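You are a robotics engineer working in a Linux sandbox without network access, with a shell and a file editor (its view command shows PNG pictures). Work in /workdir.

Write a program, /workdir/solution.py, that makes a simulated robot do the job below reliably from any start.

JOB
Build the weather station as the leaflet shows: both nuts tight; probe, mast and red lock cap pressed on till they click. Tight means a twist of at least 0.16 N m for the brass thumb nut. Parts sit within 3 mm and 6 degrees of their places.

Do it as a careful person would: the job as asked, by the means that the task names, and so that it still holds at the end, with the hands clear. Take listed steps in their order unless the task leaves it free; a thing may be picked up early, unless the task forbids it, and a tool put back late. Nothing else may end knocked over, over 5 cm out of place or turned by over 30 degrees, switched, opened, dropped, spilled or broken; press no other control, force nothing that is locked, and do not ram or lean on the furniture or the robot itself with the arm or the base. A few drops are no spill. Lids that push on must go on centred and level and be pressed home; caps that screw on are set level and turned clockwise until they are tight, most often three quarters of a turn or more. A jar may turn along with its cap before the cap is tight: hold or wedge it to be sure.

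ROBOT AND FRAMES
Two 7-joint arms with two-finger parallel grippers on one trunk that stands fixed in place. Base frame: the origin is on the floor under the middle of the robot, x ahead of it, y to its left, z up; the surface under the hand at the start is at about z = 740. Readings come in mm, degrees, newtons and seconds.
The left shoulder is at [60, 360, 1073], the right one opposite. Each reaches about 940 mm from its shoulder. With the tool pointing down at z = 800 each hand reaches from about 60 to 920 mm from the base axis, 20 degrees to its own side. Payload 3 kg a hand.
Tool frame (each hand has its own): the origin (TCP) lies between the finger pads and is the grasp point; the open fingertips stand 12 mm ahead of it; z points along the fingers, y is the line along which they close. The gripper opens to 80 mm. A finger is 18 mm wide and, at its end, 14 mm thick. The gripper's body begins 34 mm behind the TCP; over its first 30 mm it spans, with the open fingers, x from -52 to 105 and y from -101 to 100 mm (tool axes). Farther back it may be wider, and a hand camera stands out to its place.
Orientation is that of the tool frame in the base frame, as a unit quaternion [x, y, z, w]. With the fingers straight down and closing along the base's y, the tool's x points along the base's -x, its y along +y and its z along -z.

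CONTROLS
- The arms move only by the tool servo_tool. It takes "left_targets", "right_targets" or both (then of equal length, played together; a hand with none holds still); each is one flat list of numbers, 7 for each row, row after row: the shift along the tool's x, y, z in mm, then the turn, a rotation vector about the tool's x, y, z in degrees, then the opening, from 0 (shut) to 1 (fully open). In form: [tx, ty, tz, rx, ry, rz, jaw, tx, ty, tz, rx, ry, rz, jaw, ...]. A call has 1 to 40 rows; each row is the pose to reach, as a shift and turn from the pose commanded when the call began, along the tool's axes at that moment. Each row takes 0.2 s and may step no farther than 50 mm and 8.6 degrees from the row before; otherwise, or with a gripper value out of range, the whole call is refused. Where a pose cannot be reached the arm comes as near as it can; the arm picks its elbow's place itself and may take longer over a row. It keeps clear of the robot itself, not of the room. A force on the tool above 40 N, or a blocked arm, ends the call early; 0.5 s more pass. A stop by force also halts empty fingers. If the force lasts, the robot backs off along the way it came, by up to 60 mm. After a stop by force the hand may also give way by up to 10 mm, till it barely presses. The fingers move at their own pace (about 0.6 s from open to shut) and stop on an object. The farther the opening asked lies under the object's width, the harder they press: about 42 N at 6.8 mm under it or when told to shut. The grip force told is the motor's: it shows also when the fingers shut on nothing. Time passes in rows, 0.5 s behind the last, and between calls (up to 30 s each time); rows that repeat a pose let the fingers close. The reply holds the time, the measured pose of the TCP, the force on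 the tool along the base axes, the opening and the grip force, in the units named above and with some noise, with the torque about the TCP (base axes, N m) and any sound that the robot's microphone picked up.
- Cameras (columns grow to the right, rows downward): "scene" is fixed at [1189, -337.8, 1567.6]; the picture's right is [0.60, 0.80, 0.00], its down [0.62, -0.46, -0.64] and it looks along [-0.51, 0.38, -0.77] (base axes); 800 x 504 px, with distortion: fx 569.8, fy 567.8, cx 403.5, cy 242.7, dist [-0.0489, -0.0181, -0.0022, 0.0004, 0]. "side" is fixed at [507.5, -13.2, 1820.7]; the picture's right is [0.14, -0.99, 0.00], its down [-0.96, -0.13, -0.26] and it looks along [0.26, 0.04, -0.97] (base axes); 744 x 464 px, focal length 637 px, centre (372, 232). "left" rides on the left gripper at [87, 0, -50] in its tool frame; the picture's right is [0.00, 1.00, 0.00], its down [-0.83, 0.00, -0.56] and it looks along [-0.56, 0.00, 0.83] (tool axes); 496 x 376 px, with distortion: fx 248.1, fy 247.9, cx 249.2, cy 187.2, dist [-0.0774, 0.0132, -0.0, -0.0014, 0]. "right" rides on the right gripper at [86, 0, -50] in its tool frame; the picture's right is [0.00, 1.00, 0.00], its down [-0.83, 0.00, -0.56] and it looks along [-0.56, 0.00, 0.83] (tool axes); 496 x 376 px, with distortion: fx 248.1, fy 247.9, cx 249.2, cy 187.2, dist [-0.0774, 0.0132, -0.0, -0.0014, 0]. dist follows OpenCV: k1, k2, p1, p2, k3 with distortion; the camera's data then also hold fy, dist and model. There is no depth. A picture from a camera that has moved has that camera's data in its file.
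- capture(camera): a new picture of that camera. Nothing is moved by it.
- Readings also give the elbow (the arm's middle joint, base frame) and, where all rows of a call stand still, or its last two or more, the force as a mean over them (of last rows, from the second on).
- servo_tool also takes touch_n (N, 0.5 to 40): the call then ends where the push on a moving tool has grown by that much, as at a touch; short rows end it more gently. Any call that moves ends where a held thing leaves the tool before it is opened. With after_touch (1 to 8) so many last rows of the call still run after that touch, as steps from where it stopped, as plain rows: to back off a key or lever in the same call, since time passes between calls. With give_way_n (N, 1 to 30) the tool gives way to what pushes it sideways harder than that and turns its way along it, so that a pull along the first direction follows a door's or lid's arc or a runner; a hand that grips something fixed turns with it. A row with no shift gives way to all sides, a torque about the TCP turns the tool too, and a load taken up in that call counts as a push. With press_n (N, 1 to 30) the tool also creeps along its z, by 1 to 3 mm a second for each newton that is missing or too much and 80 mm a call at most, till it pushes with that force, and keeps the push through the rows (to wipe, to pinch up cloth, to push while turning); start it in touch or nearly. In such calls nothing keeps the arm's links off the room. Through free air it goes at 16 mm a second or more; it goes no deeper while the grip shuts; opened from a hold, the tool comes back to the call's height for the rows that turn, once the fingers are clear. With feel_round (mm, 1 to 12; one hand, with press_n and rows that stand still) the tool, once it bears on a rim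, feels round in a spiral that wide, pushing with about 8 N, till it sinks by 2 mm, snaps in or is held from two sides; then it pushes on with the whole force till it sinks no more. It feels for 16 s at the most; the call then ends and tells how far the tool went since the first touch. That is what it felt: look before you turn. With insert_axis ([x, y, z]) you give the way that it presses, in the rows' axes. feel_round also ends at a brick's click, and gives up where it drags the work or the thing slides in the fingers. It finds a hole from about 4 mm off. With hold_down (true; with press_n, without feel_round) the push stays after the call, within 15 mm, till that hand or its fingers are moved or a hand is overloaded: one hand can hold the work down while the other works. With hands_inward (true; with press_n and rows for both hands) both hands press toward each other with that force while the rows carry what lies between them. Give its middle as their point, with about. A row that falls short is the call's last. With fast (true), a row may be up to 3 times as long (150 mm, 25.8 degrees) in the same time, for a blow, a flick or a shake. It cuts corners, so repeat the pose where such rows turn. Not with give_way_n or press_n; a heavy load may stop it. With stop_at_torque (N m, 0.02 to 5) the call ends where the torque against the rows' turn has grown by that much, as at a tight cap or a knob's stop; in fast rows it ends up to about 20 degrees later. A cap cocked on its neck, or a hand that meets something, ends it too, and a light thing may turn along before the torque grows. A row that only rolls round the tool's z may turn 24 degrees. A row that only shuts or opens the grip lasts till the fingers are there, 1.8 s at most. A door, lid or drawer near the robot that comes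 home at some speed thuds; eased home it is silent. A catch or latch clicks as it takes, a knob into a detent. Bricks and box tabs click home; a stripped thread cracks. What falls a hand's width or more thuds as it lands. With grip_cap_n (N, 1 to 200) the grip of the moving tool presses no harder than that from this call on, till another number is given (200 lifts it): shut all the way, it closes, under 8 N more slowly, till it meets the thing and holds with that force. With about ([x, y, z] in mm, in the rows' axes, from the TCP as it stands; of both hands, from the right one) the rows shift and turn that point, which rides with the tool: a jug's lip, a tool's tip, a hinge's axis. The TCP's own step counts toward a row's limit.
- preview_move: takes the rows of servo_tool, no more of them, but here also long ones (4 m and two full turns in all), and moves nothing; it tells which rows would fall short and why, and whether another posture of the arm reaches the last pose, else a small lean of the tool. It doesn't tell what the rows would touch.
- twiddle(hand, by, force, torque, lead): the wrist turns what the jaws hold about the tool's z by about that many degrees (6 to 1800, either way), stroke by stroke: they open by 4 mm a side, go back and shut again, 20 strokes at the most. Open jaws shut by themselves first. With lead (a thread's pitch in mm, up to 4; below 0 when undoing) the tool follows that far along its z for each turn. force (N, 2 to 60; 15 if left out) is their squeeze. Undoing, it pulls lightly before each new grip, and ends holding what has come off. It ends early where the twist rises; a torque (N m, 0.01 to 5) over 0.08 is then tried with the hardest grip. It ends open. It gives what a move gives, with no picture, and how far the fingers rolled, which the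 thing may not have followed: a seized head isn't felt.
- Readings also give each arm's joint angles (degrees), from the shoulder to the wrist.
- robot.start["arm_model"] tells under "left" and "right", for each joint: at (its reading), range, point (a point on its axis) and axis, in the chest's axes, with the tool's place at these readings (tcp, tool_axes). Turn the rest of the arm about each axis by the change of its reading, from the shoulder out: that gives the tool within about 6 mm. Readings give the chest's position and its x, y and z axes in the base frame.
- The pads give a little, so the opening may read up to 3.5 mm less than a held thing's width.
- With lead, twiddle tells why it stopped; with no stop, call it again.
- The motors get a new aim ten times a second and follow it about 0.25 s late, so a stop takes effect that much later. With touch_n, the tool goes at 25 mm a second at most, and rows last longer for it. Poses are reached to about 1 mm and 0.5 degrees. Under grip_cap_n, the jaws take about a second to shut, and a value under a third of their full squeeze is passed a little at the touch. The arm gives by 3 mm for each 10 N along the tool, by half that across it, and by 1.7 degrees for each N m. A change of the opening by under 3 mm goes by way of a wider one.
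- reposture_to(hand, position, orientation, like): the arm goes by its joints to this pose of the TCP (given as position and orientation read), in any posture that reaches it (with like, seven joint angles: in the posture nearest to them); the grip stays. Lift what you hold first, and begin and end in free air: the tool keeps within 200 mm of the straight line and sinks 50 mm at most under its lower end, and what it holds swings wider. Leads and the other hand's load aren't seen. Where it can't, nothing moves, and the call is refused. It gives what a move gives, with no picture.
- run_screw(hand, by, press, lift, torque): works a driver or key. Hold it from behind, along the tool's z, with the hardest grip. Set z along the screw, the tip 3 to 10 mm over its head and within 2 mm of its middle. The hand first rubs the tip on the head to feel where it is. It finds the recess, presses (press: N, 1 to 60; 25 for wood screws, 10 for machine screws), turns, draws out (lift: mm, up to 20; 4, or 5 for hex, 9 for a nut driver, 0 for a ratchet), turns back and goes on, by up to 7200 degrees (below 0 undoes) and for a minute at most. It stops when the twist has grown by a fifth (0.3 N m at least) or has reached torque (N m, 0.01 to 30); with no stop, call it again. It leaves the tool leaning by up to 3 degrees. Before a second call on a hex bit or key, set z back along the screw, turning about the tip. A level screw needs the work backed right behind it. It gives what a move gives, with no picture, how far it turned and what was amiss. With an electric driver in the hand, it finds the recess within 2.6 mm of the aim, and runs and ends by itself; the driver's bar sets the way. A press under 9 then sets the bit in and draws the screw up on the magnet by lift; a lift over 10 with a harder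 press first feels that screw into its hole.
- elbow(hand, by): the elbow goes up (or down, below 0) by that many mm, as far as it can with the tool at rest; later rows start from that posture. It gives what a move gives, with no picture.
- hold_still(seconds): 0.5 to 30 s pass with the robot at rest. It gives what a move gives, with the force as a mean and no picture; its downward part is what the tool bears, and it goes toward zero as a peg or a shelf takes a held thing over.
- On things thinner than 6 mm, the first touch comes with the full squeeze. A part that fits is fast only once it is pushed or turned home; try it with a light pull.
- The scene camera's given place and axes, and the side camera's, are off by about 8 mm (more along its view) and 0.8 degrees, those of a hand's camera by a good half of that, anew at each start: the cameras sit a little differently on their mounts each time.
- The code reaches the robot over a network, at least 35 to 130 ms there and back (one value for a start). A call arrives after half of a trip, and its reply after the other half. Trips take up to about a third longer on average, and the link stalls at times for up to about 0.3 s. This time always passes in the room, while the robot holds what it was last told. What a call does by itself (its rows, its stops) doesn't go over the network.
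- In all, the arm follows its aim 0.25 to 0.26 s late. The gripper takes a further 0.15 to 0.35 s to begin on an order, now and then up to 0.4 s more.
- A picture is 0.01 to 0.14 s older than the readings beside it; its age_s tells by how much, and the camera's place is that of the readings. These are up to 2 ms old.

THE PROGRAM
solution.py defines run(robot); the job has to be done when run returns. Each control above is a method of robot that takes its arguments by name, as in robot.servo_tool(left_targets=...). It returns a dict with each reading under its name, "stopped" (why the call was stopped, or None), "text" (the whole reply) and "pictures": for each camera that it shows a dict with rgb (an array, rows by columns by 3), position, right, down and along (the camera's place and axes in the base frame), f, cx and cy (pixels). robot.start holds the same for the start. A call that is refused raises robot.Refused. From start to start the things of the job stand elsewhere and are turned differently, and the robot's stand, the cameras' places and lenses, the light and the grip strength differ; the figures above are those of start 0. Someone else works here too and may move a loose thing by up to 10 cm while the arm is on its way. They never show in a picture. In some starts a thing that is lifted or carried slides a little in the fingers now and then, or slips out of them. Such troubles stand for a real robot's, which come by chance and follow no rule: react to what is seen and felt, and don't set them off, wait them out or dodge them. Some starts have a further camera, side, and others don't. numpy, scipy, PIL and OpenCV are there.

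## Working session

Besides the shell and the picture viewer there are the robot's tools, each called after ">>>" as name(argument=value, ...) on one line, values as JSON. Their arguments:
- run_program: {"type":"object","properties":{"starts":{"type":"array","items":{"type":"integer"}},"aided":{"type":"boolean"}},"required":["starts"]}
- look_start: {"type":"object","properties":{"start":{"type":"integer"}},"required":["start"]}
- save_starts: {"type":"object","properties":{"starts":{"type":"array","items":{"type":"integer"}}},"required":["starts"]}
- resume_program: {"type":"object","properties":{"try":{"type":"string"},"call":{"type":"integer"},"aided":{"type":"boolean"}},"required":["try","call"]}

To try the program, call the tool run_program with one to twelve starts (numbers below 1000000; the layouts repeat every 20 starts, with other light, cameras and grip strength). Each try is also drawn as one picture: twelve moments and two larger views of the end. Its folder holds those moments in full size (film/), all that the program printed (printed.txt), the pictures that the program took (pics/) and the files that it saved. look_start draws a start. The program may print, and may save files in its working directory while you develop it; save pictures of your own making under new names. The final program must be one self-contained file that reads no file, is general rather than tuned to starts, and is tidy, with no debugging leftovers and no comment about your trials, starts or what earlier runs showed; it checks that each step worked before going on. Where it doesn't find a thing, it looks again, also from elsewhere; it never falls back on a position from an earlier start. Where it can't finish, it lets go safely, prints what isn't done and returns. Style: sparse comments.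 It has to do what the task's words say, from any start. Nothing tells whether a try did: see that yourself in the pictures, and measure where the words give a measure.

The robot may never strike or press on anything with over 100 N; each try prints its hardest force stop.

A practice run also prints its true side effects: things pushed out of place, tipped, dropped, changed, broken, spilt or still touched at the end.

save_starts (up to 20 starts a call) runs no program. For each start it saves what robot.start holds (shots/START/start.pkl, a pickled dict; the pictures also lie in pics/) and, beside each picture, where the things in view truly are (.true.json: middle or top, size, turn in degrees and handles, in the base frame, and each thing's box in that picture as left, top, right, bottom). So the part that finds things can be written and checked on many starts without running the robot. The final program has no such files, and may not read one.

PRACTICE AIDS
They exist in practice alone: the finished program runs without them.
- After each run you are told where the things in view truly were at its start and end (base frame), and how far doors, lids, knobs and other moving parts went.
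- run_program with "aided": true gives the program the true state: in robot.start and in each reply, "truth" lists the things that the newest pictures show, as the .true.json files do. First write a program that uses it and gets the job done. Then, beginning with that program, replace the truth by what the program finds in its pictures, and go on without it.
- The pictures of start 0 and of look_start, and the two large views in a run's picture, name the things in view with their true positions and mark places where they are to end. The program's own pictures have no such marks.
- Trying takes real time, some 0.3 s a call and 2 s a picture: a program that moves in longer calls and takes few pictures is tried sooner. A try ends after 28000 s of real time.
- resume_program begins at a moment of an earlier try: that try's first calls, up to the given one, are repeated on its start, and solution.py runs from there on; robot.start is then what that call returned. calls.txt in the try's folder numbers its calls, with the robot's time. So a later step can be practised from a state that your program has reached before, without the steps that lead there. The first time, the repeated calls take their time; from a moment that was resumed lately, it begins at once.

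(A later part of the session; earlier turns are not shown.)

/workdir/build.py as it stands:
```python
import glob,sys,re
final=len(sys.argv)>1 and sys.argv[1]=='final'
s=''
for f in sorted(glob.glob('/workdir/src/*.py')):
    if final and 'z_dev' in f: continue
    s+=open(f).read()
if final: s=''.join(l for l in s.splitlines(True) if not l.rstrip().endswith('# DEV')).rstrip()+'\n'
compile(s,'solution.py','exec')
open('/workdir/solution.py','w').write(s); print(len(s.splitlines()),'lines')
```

```bash
cd /workdir; cat src/f_job.py
```

```text
# ---------------------------------------------------------------- knowing where things are

class Bench:
    """The arms, what is known of the parts, and the looking that keeps it up to date."""

    def __init__(self, robot):
        self.left, self.right = self.arms = [Arm(robot, side) for side in ('left', 'right')]
        self.board = at(z=745)
        self.back = 900.0
        self.loose = []         # parts still to be fitted
        self.holders = []
        self.built = []         # the foot, then what is on it

    @property
    def mat(self):
        return self.board[2, 3]

    def things(self, without=()):
        return [thing for thing in self.built + self.loose + self.holders if thing not in without]

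    def room(self, without=(), extra=()):
        return Room(self.things(without) + list(extra), self.board, self.back)

    def last(self, kind):
        return [part for part in self.built if part.kind == kind][-1]

    def travel(self, arm, goal, jaw=None):
        """Crosses to the goal, rising only as far as the things on the way ask for, and comes down on it."""
        room = self.room([arm.load], [piece for other in self.arms if other is not arm and not other.resting()
                                      for piece in hand_parts(other.pose, other.opening)])
        arm.tuck_elbow()
        arm.resync()
        way = [arm.aim] + arm.line(arm.aim, goal, 15)
        heights = [arm.aim[2, 3] if arm.load else max(arm.aim[2, 3], goal[2, 3])]
        for pose in way:
            heights.append(heights[-1])
            while heights[-1] < 1040 and not room.allows_passing(arm, at_height(pose, heights[-1]),
                                                                 max(arm.opening, jaw or 0)):
                heights[-1] += 12
        heights = (heights + heights[-1:] * 2)[3:]      # rise a little before it is needed
        corners = [at_height(pose, heights[i]) for i, pose in enumerate(way)
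                   if not 0 < i < len(way) - 1 or heights[i - 1] != heights[i + 1]]
        step = 30 if arm.load else 45
        arrived = True
        if jaw and jaw > arm.jaw and not room.allows_passing(arm, arm.aim, jaw):
            arrived = arm.move(corners[0])
        poses = [arm.aim]
        for corner in corners + [goal]:
            if apart(corner, poses[-1]) > 0.01:
                leg = arm.line(poses[-1], corner, step)
                poses += [poses[-1], *leg, corner] if abs(corner[2, 3] - poses[-1][2, 3]) > 20 else leg
        if not (arrived and arm.follow(poses[1:] + [goal] * 2, jaw)):
            raise Trouble(f'the {arm.side} hand was stopped on its way')

    def make_way_for(self, arm):
        for other in self.arms:
            if other is not arm and not other.resting():
                self.travel(other, other.rest)

    def view_of(self, arm, target, yaw=0, lean=0, distance=165):
        """Takes a picture of the point, from as near the given heading, lean and distance as can be done."""
        room = self.room([arm.load])
        for farther, more in sorted(itertools.product(range(0, 200, 20), (0, 10, 20, 30)), key=lambda x: x[0] + 8 * x[1]):
            pose = tool_pose(target, yaw, lean + more)
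            pose = pose @ frame(-arm.camera.mount[:3, 3] - (distance + farther) * arm.camera.mount[:3, 2])
            if (arm.reaches(pose) and arm.stretch(pose) < 705 and room.allows_lifting(arm, pose, 80, 20, 20)
                    and room.allows_passing(arm, pose, 80)):
                self.make_way_for(arm)
                self.travel(arm, pose, None if arm.load else 80)
                return arm.look()
        return None

    def views_of(self, target, distance, arm=None):
        """Pictures of the point from up to three sides."""
        arm = arm or (self.left if target[1] > 0 else self.right)
        views = [self.view_of(arm, target, yaw * arm.sign, lean, distance) for yaw, lean in ((-95, -8), (-20, -8), (60, 0))]
        return [view for view in views if view]

    def gather(self, views, known, strictness):
        """Adds to known whatever else of the kit the views show."""
        for kind, count in COUNT.items():
            missing = count - sum(part.kind == kind for part in known)
            if missing:
                things = known + [holder_of(part) for part in known if part.kind in HOLDERS]
                rest = frame((0, 0, self.mat + HOLDER_HEIGHT.get(kind, 0)), (0, 2 * (kind == 'cup'), 0))
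                found = find(views, kind, rest, (760, 50), (150, 520), things, missing)
                known += [part for score, part in found[:missing] if score > SURE[kind] * strictness]
                say('gather', kind, [(round(s, 2), p.position.round(1)) for s, p in found])  # DEV

    def survey_side(self, arm, places, rise):
        """Finds the parts on the arm's side and calibrates its camera on them; returns views and (likeness, part)."""
        self.make_way_for(arm)
        views, parts = [], []
        for x, y in itertools.product((690, 640, 740), places):
            self.travel(arm, tool_pose((x, y * arm.sign, 950)), 80)
            views.insert(0, arm.look())
            self.gather(views[:1], parts, 1.15)
            own = [part for part in parts if part.position[1] * arm.sign > 100]
            if len(views) > 1 and len(own) > 2:
                break
        else:
            raise Trouble(f'the kit is not in view of the {arm.side} hand')
        self.loose = self.loose + parts
        self.back = max(part.cloud()[:, 0].max() for part in self.loose) + 50
        middle = np.r_[np.mean([part.position[:2] for part in own], 0) * [0.99, 0.85], self.mat + 12]
        for yaw, lean in ((45, 0), (-20, 22), (-85, 0)):
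            views.append(self.view_of(arm, middle, yaw * arm.sign, lean, 170))
        views = [view for view in views if view]
        self.board = nudged(self.board, calibrate(arm.camera, views, parts, rise) * UP)
        say('calibrated', arm.side, arm.camera.fix, self.mat)  # DEV
        for part in parts:
            hunt(views, [part], 8, parts)
            fit(views, [Body([part], FLAT * 3)], parts)
        say('  refined', [(p.kind, round(likeness(views, [p], parts) or 0, 2)) for p in parts])  # DEV
        return views, [(likeness(views, [part], parts) or 0, part) for part in parts]

    def survey(self):
        self.loose = []
        left_views, left_parts = self.survey_side(self.left, (110, 300), 8)
        right_views, right_parts = self.survey_side(self.right, (60, 250), 0)
        views = (left_views + right_views)[::-1]
        known = self.loose = []
        for score, part in sorted(left_parts + right_parts, key=lambda item: -item[0]):
            if (score > SURE[part.kind] and not overlaps(part, known)
                    and sum(other.kind == part.kind for other in known) < COUNT[part.kind]):
                known.append(part)
        self.gather(views, known, 1)
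        for x, y in itertools.product((720, 830), (-130, 100, -320, 330)):
            if len(known) < sum(COUNT.values()):
                self.gather(self.views_of((x, y, self.mat + 12), 200), known, 1)
        for kind, count in COUNT.items():
            if sum(part.kind == kind for part in known) < count:
                raise Trouble(f'could not find every {kind}')
        self.built = [part for part in known if part.kind == 'foot']
        self.loose = [part for part in known if part.kind != 'foot']
        self.back = max(part.cloud()[:, 0].max() for part in known) + 50
        foot = self.built[0]
        foot.pose = foot.pose @ at(yaw=180 * (wrap(yaw_of(foot.pose)) > 0))
        board = Part('board', foot.pose @ at(0, -35), BOARD)
        hunt(views, [board], 24, known, 2, (-2, -1, 0, 1, 2))
        fit(views, [Body([board], FLAT * 2)], known)
        self.board = board.pose
        for part in self.loose:
            if part.kind not in PERIOD:
                part.pose = at(*part.position, yaw_of(self.board))
        self.holders = [holder_of(part) for part in known if part.kind in HOLDERS]
        say('board', (inv(foot.pose) @ board.pose)[:3, 3], yaw_of(inv(foot.pose) @ board.pose), likeness(views, [board], known))  # DEV
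        say('survey', [(p.kind, p.position.round(1), round(yaw_of(p.pose), 1)) for p in known])  # DEV

    def track(self, views, parts, span=6, yaws=(-4, -2, 0, 2, 4), steady=False):
        """Refits parts that should be about where they were; False, and no change, if they are not."""
        before = [part.pose for part in parts]
        things = self.things(parts)
        turns = parts[0].kind in PERIOD or tilt_of(parts[0].pose) > 5
        trials = []
        for search in (False, True):
            if search:
                hunt(views, parts, span, things, yaws=yaws if turns else (0,))
            fit(views, [Body(parts, FLAT * 2 if turns and (search or not steady) else SLIDE * 2)], things)
            trials.append((likeness(views, parts, things) or 0, [part.pose for part in parts]))
            for part, pose in zip(parts, before):
                part.pose = pose
        score, poses = trials[1] if trials[1][0] > trials[0][0] + (0.08 if steady else 0.03) else trials[0]
        say('track', parts[0].kind, len(parts), [round(t[0], 2) for t in trials], poses[0][:3, 3] - before[0][:3, 3], round(wrap(yaw_of(poses[0] @ inv(before[0]))), 2))  # DEV
        if score < SURE[parts[0].kind]:
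            return False
        for part, pose in zip(parts, poses):
            part.pose = pose
        return True

    def track_station(self, views, steady=False):
        if likeness(views, self.built, self.things()) is None:
            return True
        found = self.track(views, self.built, steady=steady)
        rotor = [part for part in self.built if part.kind in ('hub', 'cup')]
        if rotor:
            self.track(views, rotor, 0, range(-180, 180, 4), steady=True)
        return found

    def station_top(self):
        return np.r_[self.built[0].position[:2], max(part.position[2] for part in self.built) + 12]

    def find_station(self, arm):
        views = self.views_of(self.station_top(), 220, arm)
        things, before = self.things(self.built), [part.pose for part in self.built]
        rough = [view.blurred_without([*things, Part('board', self.board, BOARD_RIM)]) for view in views]
        trials = []
        for span, turn in ((21, 12), (120, 88)):
            hunt(rough, self.built, span, things, 3, range(-turn, turn + 1, 4))
            self.track(views, self.built, 3)
            trials.append((likeness(views, self.built, things) or 0, [part.pose for part in self.built]))
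            for part, pose in zip(self.built, before):
                part.pose = pose
        score, poses = max(trials, key=lambda trial: trial[0])
        if score < SURE['foot']:
            raise Trouble('the station is not to be seen')
        for part, pose in zip(self.built, poses):
            part.pose = pose

    def search(self, part, guess, seats, entry):
        """Looks for a part that has gone astray: about where it was last known, then all over the mat."""
        kind, last = part.kind, np.r_[part.middle[:2], self.mat]
        self.loose = [other for other in self.loose if other is not part]
        sweep = moved(self.board, box(range(-440, 441, 220), (-90, 90), (0,)))
        middles = sorted([last, self.station_top(), *sweep],
                         key=lambda point: norm((point - last)[:2]) - 90 * (point[2] > self.mat + 1))
        for middle in middles:
            on_station = middle[2] > self.mat + 1
            views = self.views_of(middle, 180 if on_station else 220)
            if not views:
                continue
            self.track_station(views)
            for other in self.loose:
                if norm((other.position - middle)[:2]) < 140:
                    self.track(views, [other], 12, range(-15, 16, 3), steady=True)
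            things = self.things()
            shelves = [np.r_[middle[:2], top.position[2] + 13] for top in self.built
                       if on_station and (top is self.built[-1] or top.kind in ('foot', 'roof', 'hub'))]
            score, found = find_fallen(views, kind, middle[:2], 150, self.board, things, [guess], shelves)
            say('search', kind, middle, round(score, 2), found and found.middle)  # DEV
            if on_station:
                threaded = find_threaded(views, kind, seats(), entry, things)
                say('threaded', round(threaded[0], 2), threaded[1].position, tilt_of(threaded[1].pose))  # DEV
                if threaded[0] > max(score, SURE[kind] + 0.05):
                    self.loose.append(part)
                    part.pose = threaded[1].pose
                    return
            if score > 0.6 * SURE[kind]:
                self.loose.append(part)
                part.pose = found.pose
                views = self.views_of(part.middle, 150) or views
                score, found = find_fallen(views, kind, part.middle[:2], 24, self.board, things, [part.pose])
                say('close', kind, round(score, 2), found and found.middle, found and found.pose[:3, 2])  # DEV
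                if score > max(SURE[kind], 0.27):
                    part.pose = found.pose
                    return
                self.loose.remove(part)
        raise Stuck(f'a {kind} is lost')
```

```bash
cd /workdir; cat src/g_build.py src/z_dev.py
```

```text
# ---------------------------------------------------------------- the job

LOUVRE_PITCH = 17.0
STACK_BASE = 30.0
THREAD = 6.0        # how far a nut runs down, at 1 mm a turn


def is_seated(part, seat):
    offset = inv(seat) @ part.pose
    return (norm(offset[:3, 3]) < 2.8 and tilt_of(offset) < 5.5
            and (part.kind not in PERIOD or abs(wrap(yaw_of(offset), PERIOD[part.kind])) < 6))


class Builder(Bench):
    def close_on(self, grasp, part):
        arm = grasp.arm
        arm.grip(0)
        if not -4 < arm.opening - grasp.width < 2:
            raise Trouble(f'the {part.kind} is not between the fingers')
        hold, planned = inv(arm.pose) @ part.pose, inv(grasp.pose)
        hold[:3, :3], hold[1, 3] = planned[:3, :3], planned[1, 3]
        arm.load, arm.hold, arm.width = part, hold, arm.opening
        say('hold', hold[:3, 3], 'planned', planned[:3, 3])  # DEV

    def pick(self, grasp, part):
        arm = grasp.arm
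        out = way_out(part.pose @ grasp.pose)
        self.make_way_for(arm)
        self.travel(arm, nudged(part.pose @ grasp.pose, 45 * out), min(grasp.width + OPEN_WIDE, 80))
        if not self.track([arm.look()], [part], 9):
            raise Trouble(f'the {part.kind} is not where it was')
        goal = part.pose @ grasp.pose
        if not arm.approach(goal, touch_n=8) and arm.pose[2, 3] > goal[2, 3] + 2:
            raise Trouble(f'the fingers met something above the {part.kind}')
        arm.trim(goal, 1.0)
        self.close_on(grasp, part)
        if not arm.shift(30 * UP, step=10):
            raise Trouble(f'the {part.kind} did not come up')

    def put_down(self, arm, pose):
        self.make_way_for(arm)
        self.travel(arm, nudged(pose, 25 * UP) @ inv(arm.hold))
        self.check_hold(arm, arm.look())
        arm.settle(nudged(pose, 15 * UP) @ inv(arm.hold))
        arm.approach(nudged(pose, -UP) @ inv(arm.hold), step=5, touch_n=3)
        arm.let_go()
        arm.shift(45 * UP)

    def free_hands(self, home=None):
        """Puts down what is held, where it came from if it is still turned that way, and opens the fingers."""
        for arm in self.arms:
            if arm.load:
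                arm.grip(0)
                if home is None or arm.load.pose[:3, 2] @ home[:3, 2] < 0.9 or not arm.reaches(home @ inv(arm.hold)):
                    home = next(free_spots(arm.load, Grasp(arm, inv(arm.hold), arm.width), self.room([arm.load])), None)
                if home is None:
                    raise Stuck(f'there is no room to put the {arm.load.kind} down')
                self.put_down(arm, home)
            elif arm.jaw == 0:
                arm.let_go()

    def check_hold(self, arm, view):
        """Measures how the load sits in the fingers, where it may have slid."""
        part = arm.load
        axes = view.tool[:3, :3].T
        spread = np.zeros((6, 6))
        spread[:3, :3], spread[3:, 3:] = axes * [[1.0], [0.4], [1.0]], axes * [[0.4], [1.5], [0.4]]
        pads = view.tool @ frame((0, 0, PAD), (90, 0, 0))
        trials = []
        for span, yaws in ((1.5, (0,)), (7, (0,)), (7, (-20, -16, -12, -9, -6, -3, 3, 6, 9, 12, 16, 20))):
            part.pose = view.tool @ arm.hold
            hunt([view], [part], span, pitch=0.5, yaws=yaws, plane=pads)
            fit([view], [Body([part], spread)])
            trials.append(((likeness([view], [part]) or 0) - 0.03 * len(trials), part.pose))
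        score, pose = max(trials, key=lambda trial: trial[0])
        say('check_hold', [round(t[0], 2) for t in trials], (inv(view.tool) @ pose - arm.hold)[:3, 3], turn_of(inv(view.tool) @ pose @ inv(arm.hold)))  # DEV
        if score > 0.2:
            arm.hold = inv(view.tool) @ pose
        part.pose = view.tool @ arm.hold

    def pass_on(self, plan, part):
        giver, taker = plan.take.arm, plan.put.arm
        self.travel(giver, plan.meeting @ plan.take.pose)
        self.check_hold(giver, giver.look())
        stand_off = part.pose @ plan.put.pose @ at(z=-STAND_OFF)
        self.travel(taker, stand_off, plan.put.width + OPEN_WIDE)
        view, fingers = taker.look(), hand_parts(giver.pose, giver.opening)[1:]
        hunt([view], [part], 4, fingers, plane=at(*part.position) @ frame(turn=turn_of(view.pose)))
        fit([view], [Body([part], FREE * [1, 1, 1, 1.5, 1.5, 1.5])], fingers)
        say('passing', likeness([view], [part], fingers), (inv(giver.pose @ giver.hold) @ part.pose)[:3, 3], turn_of(inv(giver.pose @ giver.hold) @ part.pose))  # DEV
        goal = part.pose @ plan.put.pose
        try:
            if not taker.approach(goal, touch_n=6):
                raise Trouble('the hands did not meet as planned')
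            taker.trim(goal, 1.0)
            self.close_on(plan.put, part)
        except Trouble:
            taker.grip(plan.put.width + OPEN_WIDE)
            taker.move(stand_off)
            raise
        giver.load = None
        giver.grip(plan.take.width + OPEN_WIDE)
        giver.move(giver.aim @ at(z=-STAND_OFF), step=20)
        self.make_way_for(taker)

    def lower(self, arm, seat):
        """Lets the load down on the seat, feeling for the way in where it catches; True once it is home."""
        part = arm.load
        clicking = part.kind in CLICKING

        def height():
            say('height', round(part.position[2] - seat[2, 3], 1), 'off', part.position[:2] - seat[:2, 3], arm.clicked)  # DEV
            return part.position[2] - seat[2, 3]

        arm.clicked = False
        for _ in range(4):
            arm.shift((-0.5 - height()) * UP, step=5, touch_n=4)
            if height() > 1.5:
                arm.press(20 if clicking else 8, feel_round=3)
            if height() < 1.5 or arm.clicked:
                break
        if clicking and height() < 3.5:
            for force in (20, 28):
                if not arm.clicked:
                    arm.press(force)
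            if not arm.clicked:
                arm.clicked = not arm.shift(6 * UP, step=2, touch_n=3)      # unheard, but it holds against a pull
        return arm.clicked and height() < 6 if clicking else height() < 1.5

    def insert(self, plan, seat, entry):
        """Brings the load over seat() and fits it; entry is the height at which the two first meet."""
        arm = plan.put.arm

        def tool(height):
            return nudged(seat(), height * UP) @ inv(arm.hold)

        for attempt in range(4):
            self.travel(arm, tool(entry + 22))
            view = arm.look()
            self.check_hold(arm, view)
            if not self.track_station([view], steady=not attempt):
                self.find_station(arm)
                continue
            if not self.room([arm.load]).allows(arm, tool(plan.release), arm.opening, -1, -1):
                break
            arm.settle(tool(entry + 3))
            if self.lower(arm, nudged(seat(), plan.release * UP)):
                return
            arm.shift((seat()[2, 3] + entry + 15 - arm.load.position[2]) * UP, step=8)
            if attempt == 1:
                self.find_station(arm)
        raise Trouble(f'the {arm.load.kind} does not go on')

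    def confirm(self, arm, part, seat):
        """Whether a picture shows the part, just let go, sitting on seat()."""
        arm.shift(50 * UP, step=20, pause=2)
        views = [arm.look()]
        for _ in range(2):
            part.pose = seat()
            self.track_station(views)
            things = self.things([part])
            fit(views, [Body([part], np.diag([1, 1, 0.7, 1, 1, 2 * (part.kind in PERIOD)]))], things)
            score = likeness(views, [part], things) or 0
            say('placed', part.kind, round(score, 2), (inv(seat()) @ part.pose)[:3, 3], round(tilt_of(part.pose), 1), round(yaw_of(inv(seat()) @ part.pose), 1))  # DEV
            if score > 0.65 * SURE[part.kind] and is_seated(part, seat()):
                return True
            if len(views) == 1:
                views = self.views_of(part.middle, 150, arm)
        return False

    def choose(self, kind, seats, whim):
        """The nearest part of the kind that there is a plan for, else a plan to move one out of its corner."""
        planners = [Planner(self.arms, part, seats, self.room(), self.room([part]), whim)
                    for part in sorted(self.loose, key=lambda part: norm((part.position - seats[0][:3, 3])[:2]))
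                    if part.kind == kind]
        for planner, method in itertools.product(planners, (Planner.plan, Planner.aside)):
            say('\n=== plan', kind, planner.part.position, round(tilt_of(planner.part.pose)), method.__name__)  # DEV
            plan = method(planner)
            if plan:
                return planner.part, plan
        raise Stuck(f'there is no way to grip the {kind}')

    def mount(self, kind, base, places, entry):
        """Fits a part of the kind on one of the places of base, picking up after any mishap; returns the part."""
        def seats():
            return [levelled(base.pose) @ place for place in places]

        def seat():
            return levelled(base.pose) @ chosen

        part = home = None
        self.left.clicked = self.right.clicked = False
        for failures in range(10):
            try:
                if part:
                    self.free_hands(home)
                    self.search(part, home, seats, entry)
                    fast = kind not in CLICKING or self.left.clicked or self.right.clicked
                    if fast and any(is_seated(part, pose) for pose in seats()):
                        break
                part, plan = self.choose(kind, seats(), failures)
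                home, chosen = part.pose, inv(levelled(base.pose)) @ plan.place
                self.pick(plan.take, part)
                if not plan.put:
                    home = plan.place
                    self.put_down(plan.take.arm, home)
                    continue
                if plan.meeting is not None:
                    self.pass_on(plan, part)
                self.insert(plan, seat, entry)
                plan.put.arm.let_go()
                if self.confirm(plan.put.arm, part, seat):
                    break
                if kind in CLICKING:        # the click vouches for it where the pictures do not
                    part.pose = seat()
                    break
            except Trouble as trouble:
                print('Trying again:', trouble)
                say('TROUBLE', trouble)  # DEV
        else:
            raise Stuck(f'the {kind} could not be fitted')
        self.loose.remove(part)
        self.built.append(part)
        return part

    def tighten(self, nut):
        """Runs the nut down with a light grip, then turns it with a hard one until it resists well over 0.16 N m."""
        arm = self.left
        down = self.last('roof').position[2] + 12

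        def stroke_start():
            pose = tool_pose(nut.position + (GRIPS['nut'][0].pose[2, 3] + PAD) * UP)
            return pose @ at(yaw=-120 - arm.twist(pose))

        self.make_way_for(arm)
        self.travel(arm, nudged(stroke_start(), 45 * UP), 30)
        if not self.track_station([arm.look()]):
            raise Trouble('the station is not where it was')
        running, torque, stops = True, 0.25, 0
        for stroke in range(24):
            if not arm.approach(stroke_start(), **({} if stroke else {'touch_n': 6})):
                raise Trouble('the fingers did not get round the nut')
            arm.grip(19 if running else 0)
            if not 18 < arm.opening < 24:
                raise Trouble('the nut is not between the fingers')
            if running:
                running = arm.roll(238, stop_at_torque=0.1, give_way_n=1.5)
            elif not arm.roll(50, 2, stop_at_torque=torque):
                stops += 'torque' in arm.stopped
            elif abs(arm.moment[2]) > 0.1:
                torque = max(torque - 0.03, 0.19)       # the fingers slide before they reach it
            else:
                running = True
            turned = arm.twist(arm.pose) + 120
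            say('stroke', stroke, turned, running, torque, stops)  # DEV
            shift = (arm.pose[:3, 3] - nut.position) * [0.4, 0.4, 0]
            for part in self.built:
                part.pose = nudged(part.pose, shift)
            nut.pose = at_height(nut.pose, max(nut.position[2] - turned / 360, down))
            arm.grip(30)
            if stops == 2:
                break
            arm.roll(-120 - arm.twist(arm.aim))
        else:
            raise Stuck('a nut does not come tight')
        rod = at(min(RODS, key=lambda x: norm(moved(self.built[0].pose, np.array([x, 0, 0])) - nut.position)))
        if not self.confirm(arm, nut, lambda: at_height(self.built[0].pose @ rod, down)):
            raise Trouble('a nut is not down on the roof')

    def draw_foot_near(self):
        """Slides the foot towards the robot, so that a hand pointing straight down reaches both rods."""
        arm, foot = self.left, self.built[0]
        grasp, far_rod = tool_pose((-SPAN, 0, ROD_TOP - 22), 90), tool_pose((SPAN, 0, ROD_TOP), 90)
        self.make_way_for(arm)
        self.travel(arm, nudged(foot.pose @ grasp, 55 * UP), 30)
        if not self.track_station([arm.look()]):
            raise Trouble('the foot is not where it was')
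        room, distance = self.room([foot]), 0
        while (arm.stretch(at(-distance) @ foot.pose @ far_rod) > (660 if distance < 30 else 700 if distance < 42 else 712)
               and room.for_part(foot, at(-distance, 0, 9) @ foot.pose) > 8):
            distance += 2
        if not arm.approach(foot.pose @ grasp, touch_n=8):
            raise Trouble('the fingers met something above the foot')
        arm.grip(0)
        arm.shift(10 * UP, step=4)
        arm.shift((-distance, 0, 0), step=8)
        arm.shift(-10 * UP, step=3, pause=2)
        arm.grip(30)
        foot.pose = nudged(foot.pose, (-distance, 0, 0))
        arm.shift(55 * UP, step=20, pause=3)
        if not self.track([arm.look()], self.built, 10):
            self.find_station(arm)

    def persist(self, step, *arguments):
        for tries_left in (2, 1, 0):
            try:
                return step(*arguments)
            except Trouble as trouble:
                if not tries_left:
                    raise
                print('Trying again:', trouble)
                say('TROUBLE', trouble)  # DEV
                self.free_hands()
                if self.built:
                    self.find_station(self.left)

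    def build(self):
        """Does the job, and yields the name of each step once it is done."""
        self.persist(self.survey)
        self.persist(self.draw_foot_near)
        foot = self.built[0]
        self.mount('probe', foot, [at(z=28)], 12)
        yield 'probe'
        for i, kind in enumerate(['plate'] * 5 + ['roof']):
            height = STACK_BASE + i * LOUVRE_PITCH
            self.mount(kind, foot, [at(z=height)], ROD_TOP - height)
            yield kind
        for x in RODS:
            self.persist(self.tighten, self.mount('nut', foot, [at(x, 0, height + 12 + THREAD)], 6))
            yield 'nut'
        mast = self.mount('mast', self.last('roof'), [at(z=12)], 10)
        yield 'mast'
        self.mount('bearing', mast, [at(z=41.5)], 28.5)
        yield 'bearing'
        hub = self.mount('hub', mast, [at(z=48.5, yaw=yaw_of(foot.pose) - yaw_of(mast.pose))], 21.5)
        yield 'hub'
        sockets = [at(yaw=angle) @ at(SOCKET_RADIUS, 0, 12) for angle in THIRDS]
        while sockets:
            cup = self.mount('cup', hub, sockets, 10)
            sockets = [socket for socket in sockets if apart(hub.pose @ socket, cup.pose) > 60]
            yield 'cup'
        self.mount('cap', mast, [at(z=61)], 9)
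        yield 'cap'

    def stand_clear(self):
        for step in [self.free_hands] * 2 + [functools.partial(self.travel, arm, arm.rest) for arm in self.arms]:
            try:
                step()
            except (Trouble, Stuck) as trouble:
                print('While standing clear:', trouble)


def run(robot):
    builder = Builder(robot)
    to_do = collections.Counter(COUNT) - collections.Counter(['foot'])
    try:
        for kind in builder.build():
            to_do[kind] -= 1
            say('DONE', kind)  # DEV
    except (Trouble, Stuck) as trouble:
        print('Stopped:', trouble)
    builder.stand_clear()
    left = ', '.join(f'{count} x {kind}' for kind, count in to_do.items() if count)
    print(f'Not done: {left}' if left else 'The weather station is built.')


# DEVBLOCK
np.set_printoptions(precision=2, suppress=True, linewidth=250)
LOG = []
def out(*a):
    if not BUILDER or not hasattr(BUILDER[0].left.robot, 'capture'): return print(*a)
    if not LOG: LOG.append(open('log.txt', 'w'))
    print(*a, file=LOG[0], flush=True)
def say(*a): out(*[(f'{x:.2f}' if isinstance(x, float) else str(x)).replace('np.float64', '').replace('array', '') for x in a])
def log(arm, tag, goal, n, options):
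    r = arm.reply
    extra = [l for l in r['text'].split('\n') if not l.startswith(('left_', 'right_', 'chest', 'time_s', 'left joints', 'right joints'))]
    extra = [e.split(';')[0].replace('the force on the tool changed by as much as was asked', 'TOUCH').replace('stopped in row ', '#').replace('it sank and bears again, or is held from two sides', 'SANK').replace('the %s tool went since the first touch' % arm.side, 'went').replace(' (%s hand)' % arm.side, '') if tag != 'twiddle' else e for e in extra]
    extra = [e for e in extra if not e.startswith("stops so far")]
    extra = [e for e in extra if not e.startswith(('held still', 'the force is'))]
    o = ' '.join(f'{k[:5]}={v}' for k, v in options.items() if k != 'insert_axis')
    f1 = lambda v: '[' + ' '.join(f'{x:.1f}' for x in v) + ']'
    out(f"  {r['time_s']:.1f} {arm.side[0]} {n} {o} {f1(arm.pose[:3, 3])} e{f1(arm.pose[:3, 3] - goal[:3, 3])} r{norm(turn_of(inv(goal) @ arm.pose)):.1f} F{f1(arm.force)} Mz{arm.moment[2]:.2f} op{arm.opening} el{arm.elbow[1]:.0f}", *extra)
KEPT = []
def keep(arm, view, drift, reply):
    KEPT.append(1)
    say('  pic', len(KEPT), arm.side, 'drift', drift)
    if BUILDER:
        import pickle
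        b = BUILDER[0]
        pickle.dump(dict(truth=reply.get('truth'), side=arm.side, fix=arm.camera.fix, mount=arm.camera.mount, grey=arm.camera.grey, opening=arm.opening, mat=b.mat, given=view.given, built=[(p.kind, p.pose) for p in b.built], loose=[(p.kind, p.pose) for p in b.loose], holders=[([k for k in HOLDERS if HOLDERS[k] is p.shape][0], p.pose) for p in b.holders], load=arm.load and (arm.load.kind, arm.hold)), open(f'state{len(KEPT):03d}.pkl', 'wb'))
BUILDER = []
_init = Builder.__init__
def _init2(self, robot):
    _init(self, robot); BUILDER.append(self)
Builder.__init__ = _init2
```

```bash
cd /workdir; python3 build.py; cp -r src src_021
```

```text
1913 lines
```

>>> run_program(starts=[0,1,2,5,10,11,15,19])

```text
start 0: the program ran to its end; ended at 1653 s after 622 calls; force stops 0; side effects: none; picture: runs/021_start0/film.png
truly, at the start (base frame, mm): station foot middle [789.0, 39.0, 818.0], turned -90.0 degrees; louvre plate middle [668.0, 213.0, 757.0], turned -90.0 degrees; louvre plate middle [758.0, 214.0, 757.0], turned -90.0 degrees; louvre plate middle [848.0, 214.0, 757.0], turned -90.0 degrees; louvre plate middle [667.0, 378.0, 757.0], turned -90.0 degrees; louvre plate middle [757.0, 379.0, 757.0], turned -90.0 degrees; shield roof middle [847.0, 379.0, 755.0], turned -90.0 degrees; rotor bearing middle [765.0, -86.0, 758.0], turned -90.0 degrees; rotor hub middle [761.0, -161.0, 755.0], turned -90.0 degrees; wind cup middle [679.0, -291.0, 773.0], turned -90.0 degrees; wind cup middle [764.0, -291.0, 773.0], turned -90.0 degrees; wind cup middle [849.0, -290.0, 773.0], turned -90.0 degrees; humidity probe middle [845.0, -86.0, 779.0], turned -90.0 degrees; brass thumb nut middle [669.0, 73.0, 755.0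], turned -90.0 degrees; brass thumb nut middle [669.0, 3.0, 755.0], turned -90.0 degrees; rotor mast middle [845.0, -151.0, 791.0], turned -90.0 degrees
truly, at the end (base frame, mm): station foot middle [765.0, 48.0, 818.0], turned -82.0 degrees; louvre plate middle [765.0, 48.0, 821.0], turned -82.0 degrees; louvre plate middle [765.0, 48.0, 787.0], turned -82.0 degrees; louvre plate middle [765.0, 48.0, 804.0], turned -82.0 degrees; louvre plate middle [765.0, 48.0, 855.0], turned -82.0 degrees; louvre plate middle [765.0, 48.0, 838.0], turned -82.0 degrees; shield roof middle [764.0, 48.0, 870.0], turned -82.0 degrees; rotor bearing middle [765.0, -86.0, 758.0], turned -90.0 degrees; rotor hub middle [761.0, -161.0, 755.0], turned -90.0 degrees; wind cup middle [679.0, -291.0, 773.0], turned -90.0 degrees; wind cup middle [764.0, -291.0, 773.0], turned -90.0 degrees; wind cup middle [849.0, -290.0, 773.0], turned -90.0 degrees; humidity probe middle [765.0, 48.0, 793.0], turned -68.0 degrees; brass thumb nut middle [759.0, 90.0, 882.0], turned -107.0 degrees; brass thumb nut middle [770.0, 6.0, 882.0], turned -136.0 degrees; rotor mast middle [845.0, -151.0, 791.0], turned -90.0 degrees
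Trying again: the mast does not go on
Trying again: the right hand was stopped on its way
Trying again: the right hand was stopped on its way
Trying again: the left hand was stopped on its way
Trying again: the right hand was stopped on its way
Trying again: the right hand was stopped on its way
Stopped: there is no way to grip the mast
Not done: 1 x hub, 3 x cup, 1 x cap, 1 x bearing, 1 x mast

start 1: the program ran to its end; ended at 1287 s after 569 calls; force stops 0; side effects: none; picture: runs/021_start1/film.png
truly, at the start (base frame, mm): station foot middle [785.0, 40.0, 818.0], turned -90.0 degrees; louvre plate middle [665.0, 215.0, 757.0], turned -90.0 degrees; louvre plate middle [755.0, 215.0, 757.0], turned -90.0 degrees; louvre plate middle [845.0, 215.0, 757.0], turned -90.0 degrees; louvre plate middle [665.0, 380.0, 757.0], turned -90.0 degrees; louvre plate middle [755.0, 380.0, 757.0], turned -90.0 degrees; shield roof middle [845.0, 380.0, 755.0], turned -90.0 degrees; rotor bearing middle [760.0, -85.0, 758.0], turned -90.0 degrees; rotor hub middle [755.0, -160.0, 755.0], turned -90.0 degrees; wind cup middle [673.0, -289.0, 773.0], turned -90.0 degrees; wind cup middle [758.0, -289.0, 773.0], turned -90.0 degrees; wind cup middle [843.0, -289.0, 773.0], turned -90.0 degrees; humidity probe middle [840.0, -85.0, 779.0], turned -90.0 degrees; brass thumb nut middle [665.0, 75.0, 755.0], turned -90.0 degrees; brass thumb nut middle [665.0, 5.0, 755.0], turned -90.0 degrees; rotor mast middle [840.0, -150.0, 791.0], turned -90.0 degrees
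truly, at the end (base frame, mm): station foot middle [753.0, 39.0, 818.0], turned -91.0 degrees; louvre plate middle [753.0, 38.0, 821.0], turned -91.0 degrees; louvre plate middle [753.0, 39.0, 787.0], turned -91.0 degrees; louvre plate middle [753.0, 39.0, 804.0], turned -91.0 degrees; louvre plate middle [753.0, 38.0, 855.0], turned -91.0 degrees; louvre plate middle [754.0, 38.0, 838.0], turned -91.0 degrees; shield roof middle [754.0, 38.0, 870.0], turned -91.0 degrees; rotor bearing middle [754.0, 38.0, 920.0], turned -137.0 degrees; rotor hub middle [754.0, 38.0, 930.0], turned -105.0 degrees; wind cup middle [799.0, 53.0, 942.0], turned 15.0 degrees; wind cup middle [745.0, -9.0, 942.0], turned -105.0 degrees; wind cup middle [718.0, 69.0, 942.0], turned 135.0 degrees; humidity probe middle [753.0, 39.0, 793.0], turned -76.0 degrees; brass thumb nut middle [754.0, 81.0, 882.0], turned -159.0 degrees; brass thumb nut middle [753.0, -3.0, 882.0], turned -129.0 degrees; rotor mast middle [754.0, 38.0, 905.0], turned -75.0 degrees
Trying again: the plate is not where it was
Trying again: the right hand was stopped on its way
Trying again: the right hand was stopped on its way
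Trying again: the right hand was stopped on its way
The weather station is built.

start 2: the program ran to its end; ended at 1318 s after 488 calls; force stops 0; side effects: none; picture: runs/021_start2/film.png
truly, at the start (base frame, mm): station foot middle [785.0, 40.0, 818.0], turned -90.0 degrees; louvre plate middle [665.0, 215.0, 757.0], turned -90.0 degrees; louvre plate middle [755.0, 215.0, 757.0], turned -90.0 degrees; louvre plate middle [845.0, 215.0, 757.0], turned -90.0 degrees; louvre plate middle [665.0, 380.0, 757.0], turned -90.0 degrees; louvre plate middle [755.0, 380.0, 757.0], turned -90.0 degrees; shield roof middle [845.0, 380.0, 755.0], turned -90.0 degrees; rotor bearing middle [760.0, -85.0, 758.0], turned -90.0 degrees; rotor hub middle [755.0, -160.0, 755.0], turned -90.0 degrees; wind cup middle [673.0, -289.0, 773.0], turned -90.0 degrees; wind cup middle [758.0, -289.0, 773.0], turned -90.0 degrees; wind cup middle [843.0, -289.0, 773.0], turned -90.0 degrees; humidity probe middle [840.0, -85.0, 779.0], turned -90.0 degrees; brass thumb nut middle [665.0, 75.0, 755.0], turned -90.0 degrees; brass thumb nut middle [665.0, 5.0, 755.0], turned -90.0 degrees; rotor mast middle [840.0, -150.0, 791.0], turned -90.0 degrees
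truly, at the end (base frame, mm): station foot middle [757.0, 37.0, 818.0], turned -95.0 degrees; louvre plate middle [758.0, 37.0, 804.0], turned -95.0 degrees; louvre plate middle [757.0, 37.0, 787.0], turned -95.0 degrees; louvre plate middle [757.0, 37.0, 821.0], turned -95.0 degrees; louvre plate middle [758.0, 37.0, 855.0], turned -95.0 degrees; louvre plate middle [758.0, 37.0, 838.0], turned -95.0 degrees; shield roof middle [758.0, 37.0, 870.0], turned -95.0 degrees; rotor bearing middle [758.0, 37.0, 921.0], turned -93.0 degrees; rotor hub middle [758.0, 37.0, 931.0], turned -94.0 degrees; wind cup middle [673.0, -289.0, 773.0], turned -90.0 degrees; wind cup middle [757.0, -11.0, 938.0], turned -94.0 degrees; wind cup middle [843.0, -289.0, 773.0], turned -90.0 degrees; humidity probe middle [757.0, 37.0, 793.0], turned -80.0 degrees; brass thumb nut middle [761.0, 79.0, 882.0], turned -119.0 degrees; brass thumb nut middle [754.0, -5.0, 882.0], turned -108.0 degrees; rotor mast middle [758.0, 37.0, 905.0], turned -80.0 degrees
Trying again: the plate slipped out of the fingers
Trying again: the hub slipped out of the fingers
Stopped: a cup is lost
While standing clear: the right hand was stopped on its way
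Not done: 3 x cup, 1 x cap

start 5: the program ran to its end; ended at 1158 s after 509 calls; force stops 0; side effects: none; picture: runs/021_start5/film.png
truly, at the start (base frame, mm): station foot middle [790.0, 30.0, 818.0], turned -90.0 degrees; louvre plate middle [669.0, 205.0, 757.0], turned -90.0 degrees; louvre plate middle [759.0, 205.0, 757.0], turned -90.0 degrees; louvre plate middle [849.0, 206.0, 757.0], turned -90.0 degrees; louvre plate middle [668.0, 370.0, 757.0], turned -90.0 degrees; louvre plate middle [758.0, 370.0, 757.0], turned -90.0 degrees; shield roof middle [848.0, 371.0, 755.0], turned -90.0 degrees; rotor bearing middle [766.0, -95.0, 758.0], turned -90.0 degrees; rotor hub middle [761.0, -170.0, 755.0], turned -90.0 degrees; wind cup middle [680.0, -300.0, 773.0], turned -90.0 degrees; wind cup middle [765.0, -299.0, 773.0], turned -90.0 degrees; wind cup middle [850.0, -299.0, 773.0], turned -90.0 degrees; humidity probe middle [846.0, -94.0, 779.0], turned -90.0 degrees; brass thumb nut middle [670.0, 65.0, 755.0], turned -90.0 degrees; brass thumb nut middle [670.0, -5.0, 755.0], turned -90.0 degrees; rotor mast middle [846.0, -159.0, 791.0], turned -90.0 degrees
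truly, at the end (base frame, mm): station foot middle [757.0, 31.0, 818.0], turned -94.0 degrees; louvre plate middle [757.0, 31.0, 804.0], turned -94.0 degrees; louvre plate middle [758.0, 31.0, 787.0], turned -94.0 degrees; louvre plate middle [757.0, 31.0, 821.0], turned -94.0 degrees; louvre plate middle [758.0, 31.0, 855.0], turned -94.0 degrees; louvre plate middle [757.0, 31.0, 838.0], turned -94.0 degrees; shield roof middle [757.0, 31.0, 870.0], turned -95.0 degrees; rotor bearing middle [757.0, 31.0, 920.0], turned -104.0 degrees; rotor hub middle [757.0, 31.0, 930.0], turned -95.0 degrees; wind cup middle [799.0, 54.0, 942.0], turned 25.0 degrees; wind cup middle [756.0, -16.0, 942.0], turned -95.0 degrees; wind cup middle [717.0, 56.0, 942.0], turned 145.0 degrees; humidity probe middle [757.0, 31.0, 793.0], turned -80.0 degrees; brass thumb nut middle [760.0, 73.0, 882.0], turned -114.0 degrees; brass thumb nut middle [754.0, -11.0, 882.0], turned -74.0 degrees; rotor mast middle [757.0, 31.0, 905.0], turned -80.0 degrees
Trying again: the plate slipped out of the fingers
Trying again: the roof slipped out of the fingers
The weather station is built.

start 10: the program ran to its end; ended at 1639 s after 629 calls; force stops 1, the hardest at 40 N; side effects: pressed on wall hall with the arm or base; picture: runs/021_start10/film.png
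truly, at the start (base frame, mm): station foot middle [784.0, 62.0, 818.0], turned -90.0 degrees; louvre plate middle [665.0, 237.0, 757.0], turned -90.0 degrees; louvre plate middle [755.0, 237.0, 757.0], turned -90.0 degrees; louvre plate middle [845.0, 237.0, 757.0], turned -90.0 degrees; louvre plate middle [665.0, 402.0, 757.0], turned -90.0 degrees; louvre plate middle [755.0, 402.0, 757.0], turned -90.0 degrees; shield roof middle [845.0, 402.0, 755.0], turned -90.0 degrees; rotor bearing middle [759.0, -63.0, 758.0], turned -90.0 degrees; rotor hub middle [754.0, -138.0, 755.0], turned -90.0 degrees; wind cup middle [672.0, -267.0, 773.0], turned -90.0 degrees; wind cup middle [757.0, -267.0, 773.0], turned -90.0 degrees; wind cup middle [842.0, -268.0, 773.0], turned -90.0 degrees; humidity probe middle [839.0, -63.0, 779.0], turned -90.0 degrees; brass thumb nut middle [664.0, 97.0, 755.0], turned -90.0 degrees; brass thumb nut middle [664.0, 27.0, 755.0], turned -90.0 degrees; rotor mast middle [839.0, -128.0, 791.0], turned -90.0 degrees
truly, at the end (base frame, mm): station foot middle [754.0, 64.0, 818.0], turned -91.0 degrees; louvre plate middle [754.0, 63.0, 821.0], turned -91.0 degrees; louvre plate middle [753.0, 64.0, 787.0], turned -91.0 degrees; louvre plate middle [754.0, 63.0, 804.0], turned -91.0 degrees; louvre plate middle [754.0, 64.0, 855.0], turned -91.0 degrees; louvre plate middle [754.0, 64.0, 838.0], turned -91.0 degrees; shield roof middle [754.0, 63.0, 870.0], turned -91.0 degrees; rotor bearing middle [751.0, 61.0, 879.0], turned -104.0 degrees; rotor hub middle [754.0, -138.0, 755.0], turned -90.0 degrees; wind cup middle [671.0, -267.0, 773.0], turned -90.0 degrees; wind cup middle [756.0, -267.0, 773.0], turned -90.0 degrees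; wind cup middle [841.0, -268.0, 773.0], turned -90.0 degrees; humidity probe middle [754.0, 64.0, 793.0], turned -76.0 degrees; brass thumb nut middle [754.0, 106.0, 882.0], turned -141.0 degrees; brass thumb nut middle [753.0, 22.0, 882.0], turned -176.0 degrees; rotor mast middle [643.0, 27.0, 758.0], turned -79.0 degrees
Trying again: the right hand was stopped on its way
Trying again: the right hand was stopped on its way
Trying again: the right hand was stopped on its way
Trying again: the right hand was stopped on its way
Trying again: the right hand was stopped on its way
Trying again: the right hand was stopped on its way
Trying again: the left hand was stopped on its way
Trying again: the left hand was stopped on its way
Trying again: the right hand was stopped on its way
Stopped: the bearing could not be fitted
While standing clear: the right hand was stopped on its way
Not done: 1 x hub, 3 x cup, 1 x cap, 1 x bearing

start 11: the program ran to its end; ended at 942 s after 443 calls; force stops 0; side effects: none; picture: runs/021_start11/film.png
truly, at the start (base frame, mm): station foot middle [784.0, 30.0, 818.0], turned -91.0 degrees; louvre plate middle [666.0, 206.0, 757.0], turned -91.0 degrees; louvre plate middle [756.0, 205.0, 757.0], turned -91.0 degrees; louvre plate middle [846.0, 204.0, 757.0], turned -91.0 degrees; louvre plate middle [667.0, 371.0, 757.0], turned -91.0 degrees; louvre plate middle [757.0, 370.0, 757.0], turned -91.0 degrees; shield roof middle [847.0, 369.0, 755.0], turned -91.0 degrees; rotor bearing middle [757.0, -95.0, 758.0], turned -91.0 degrees; rotor hub middle [751.0, -170.0, 755.0], turned -91.0 degrees; wind cup middle [668.0, -298.0, 773.0], turned -91.0 degrees; wind cup middle [753.0, -299.0, 773.0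], turned -91.0 degrees; wind cup middle [838.0, -300.0, 773.0], turned -91.0 degrees; humidity probe middle [837.0, -96.0, 779.0], turned -91.0 degrees; brass thumb nut middle [664.0, 66.0, 755.0], turned -91.0 degrees; brass thumb nut middle [663.0, -4.0, 755.0], turned -91.0 degrees; rotor mast middle [836.0, -161.0, 791.0], turned -91.0 degrees
truly, at the end (base frame, mm): station foot middle [751.0, 31.0, 818.0], turned -95.0 degrees; louvre plate middle [752.0, 32.0, 804.0], turned -95.0 degrees; louvre plate middle [751.0, 31.0, 787.0], turned -95.0 degrees; louvre plate middle [752.0, 31.0, 821.0], turned -95.0 degrees; louvre plate middle [752.0, 31.0, 855.0], turned -95.0 degrees; louvre plate middle [751.0, 32.0, 838.0], turned -95.0 degrees; shield roof middle [752.0, 32.0, 870.0], turned -95.0 degrees; rotor bearing middle [752.0, 32.0, 920.0], turned -109.0 degrees; rotor hub middle [752.0, 32.0, 930.0], turned -94.0 degrees; wind cup middle [793.0, 55.0, 942.0], turned 26.0 degrees; wind cup middle [751.0, -16.0, 942.0], turned -94.0 degrees; wind cup middle [711.0, 56.0, 942.0], turned 146.0 degrees; humidity probe middle [751.0, 31.0, 793.0], turned -80.0 degrees; brass thumb nut middle [755.0, 73.0, 882.0], turned -147.0 degrees; brass thumb nut middle [748.0, -10.0, 882.0], turned -118.0 degrees; rotor mast middle [752.0, 32.0, 905.0], turned -79.0 degrees
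The weather station is built.

start 15: the program ran to its end; ended at 979 s after 446 calls; force stops 0; side effects: none; picture: runs/021_start15/film.png
truly, at the start (base frame, mm): station foot middle [783.0, 49.0, 818.0], turned -91.0 degrees; louvre plate middle [666.0, 226.0, 757.0], turned -91.0 degrees; louvre plate middle [756.0, 225.0, 757.0], turned -91.0 degrees; louvre plate middle [846.0, 224.0, 757.0], turned -91.0 degrees; louvre plate middle [668.0, 391.0, 757.0], turned -91.0 degrees; louvre plate middle [758.0, 390.0, 757.0], turned -91.0 degrees; shield roof middle [848.0, 389.0, 755.0], turned -91.0 degrees; rotor bearing middle [757.0, -75.0, 758.0], turned -91.0 degrees; rotor hub middle [751.0, -150.0, 755.0], turned -91.0 degrees; wind cup middle [667.0, -279.0, 773.0], turned -91.0 degrees; wind cup middle [752.0, -280.0, 773.0], turned -91.0 degrees; wind cup middle [837.0, -281.0, 773.0], turned -91.0 degrees; humidity probe middle [837.0, -76.0, 779.0], turned -91.0 degrees; brass thumb nut middle [664.0, 86.0, 755.0], turned -91.0 degrees; brass thumb nut middle [663.0, 16.0, 755.0], turned -91.0 degrees; rotor mast middle [836.0, -141.0, 791.0], turned -91.0 degrees
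truly, at the end (base frame, mm): station foot middle [750.0, 47.0, 818.0], turned -94.0 degrees; louvre plate middle [750.0, 47.0, 804.0], turned -93.0 degrees; louvre plate middle [751.0, 47.0, 787.0], turned -94.0 degrees; louvre plate middle [750.0, 48.0, 821.0], turned -93.0 degrees; louvre plate middle [751.0, 47.0, 855.0], turned -94.0 degrees; louvre plate middle [750.0, 47.0, 838.0], turned -93.0 degrees; shield roof middle [750.0, 48.0, 870.0], turned -94.0 degrees; rotor bearing middle [750.0, 48.0, 920.0], turned -110.0 degrees; rotor hub middle [750.0, 48.0, 930.0], turned -98.0 degrees; wind cup middle [793.0, 69.0, 942.0], turned 22.0 degrees; wind cup middle [747.0, 1.0, 942.0], turned -98.0 degrees; wind cup middle [711.0, 75.0, 942.0], turned 142.0 degrees; humidity probe middle [750.0, 47.0, 793.0], turned -78.0 degrees; brass thumb nut middle [753.0, 89.0, 882.0], turned -115.0 degrees; brass thumb nut middle [747.0, 5.0, 882.0], turned -118.0 degrees; rotor mast middle [750.0, 48.0, 905.0], turned -79.0 degrees
The weather station is built.

start 19: the program ran to its end; ended at 1204 s after 499 calls; force stops 0; side effects: none; picture: runs/021_start19/film.png
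truly, at the start (base frame, mm): station foot middle [791.0, 33.0, 818.0], turned -90.0 degrees; louvre plate middle [670.0, 208.0, 757.0], turned -90.0 degrees; louvre plate middle [760.0, 208.0, 757.0], turned -90.0 degrees; louvre plate middle [850.0, 208.0, 757.0], turned -90.0 degrees; louvre plate middle [669.0, 373.0, 757.0], turned -90.0 degrees; louvre plate middle [759.0, 373.0, 757.0], turned -90.0 degrees; shield roof middle [849.0, 373.0, 755.0], turned -90.0 degrees; rotor bearing middle [766.0, -92.0, 758.0], turned -90.0 degrees; rotor hub middle [761.0, -167.0, 755.0], turned -90.0 degrees; wind cup middle [680.0, -297.0, 773.0], turned -90.0 degrees; wind cup middle [765.0, -297.0, 773.0], turned -90.0 degrees; wind cup middle [850.0, -296.0, 773.0], turned -90.0 degrees; humidity probe middle [846.0, -92.0, 779.0], turned -90.0 degrees; brass thumb nut middle [671.0, 68.0, 755.0], turned -90.0 degrees; brass thumb nut middle [671.0, -2.0, 755.0], turned -90.0 degrees; rotor mast middle [846.0, -157.0, 791.0], turned -90.0 degrees
truly, at the end (base frame, mm): station foot middle [752.0, 34.0, 818.0], turned -88.0 degrees; louvre plate middle [752.0, 35.0, 804.0], turned -88.0 degrees; louvre plate middle [753.0, 33.0, 787.0], turned -88.0 degrees; louvre plate middle [752.0, 35.0, 821.0], turned -88.0 degrees; louvre plate middle [752.0, 34.0, 855.0], turned -88.0 degrees; louvre plate middle [752.0, 35.0, 838.0], turned -88.0 degrees; shield roof middle [752.0, 34.0, 870.0], turned -88.0 degrees; rotor bearing middle [752.0, 35.0, 920.0], turned -98.0 degrees; rotor hub middle [752.0, 35.0, 930.0], turned -85.0 degrees; wind cup middle [789.0, 64.0, 942.0], turned 35.0 degrees; wind cup middle [759.0, -12.0, 942.0], turned -85.0 degrees; wind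 cup middle [707.0, 52.0, 942.0], turned 155.0 degrees; humidity probe middle [752.0, 34.0, 793.0], turned -73.0 degrees; brass thumb nut middle [751.0, 76.0, 882.0], turned -141.0 degrees; brass thumb nut middle [754.0, -8.0, 882.0], turned -129.0 degrees; rotor mast middle [752.0, 34.0, 905.0], turned -73.0 degrees
The weather station is built.
```

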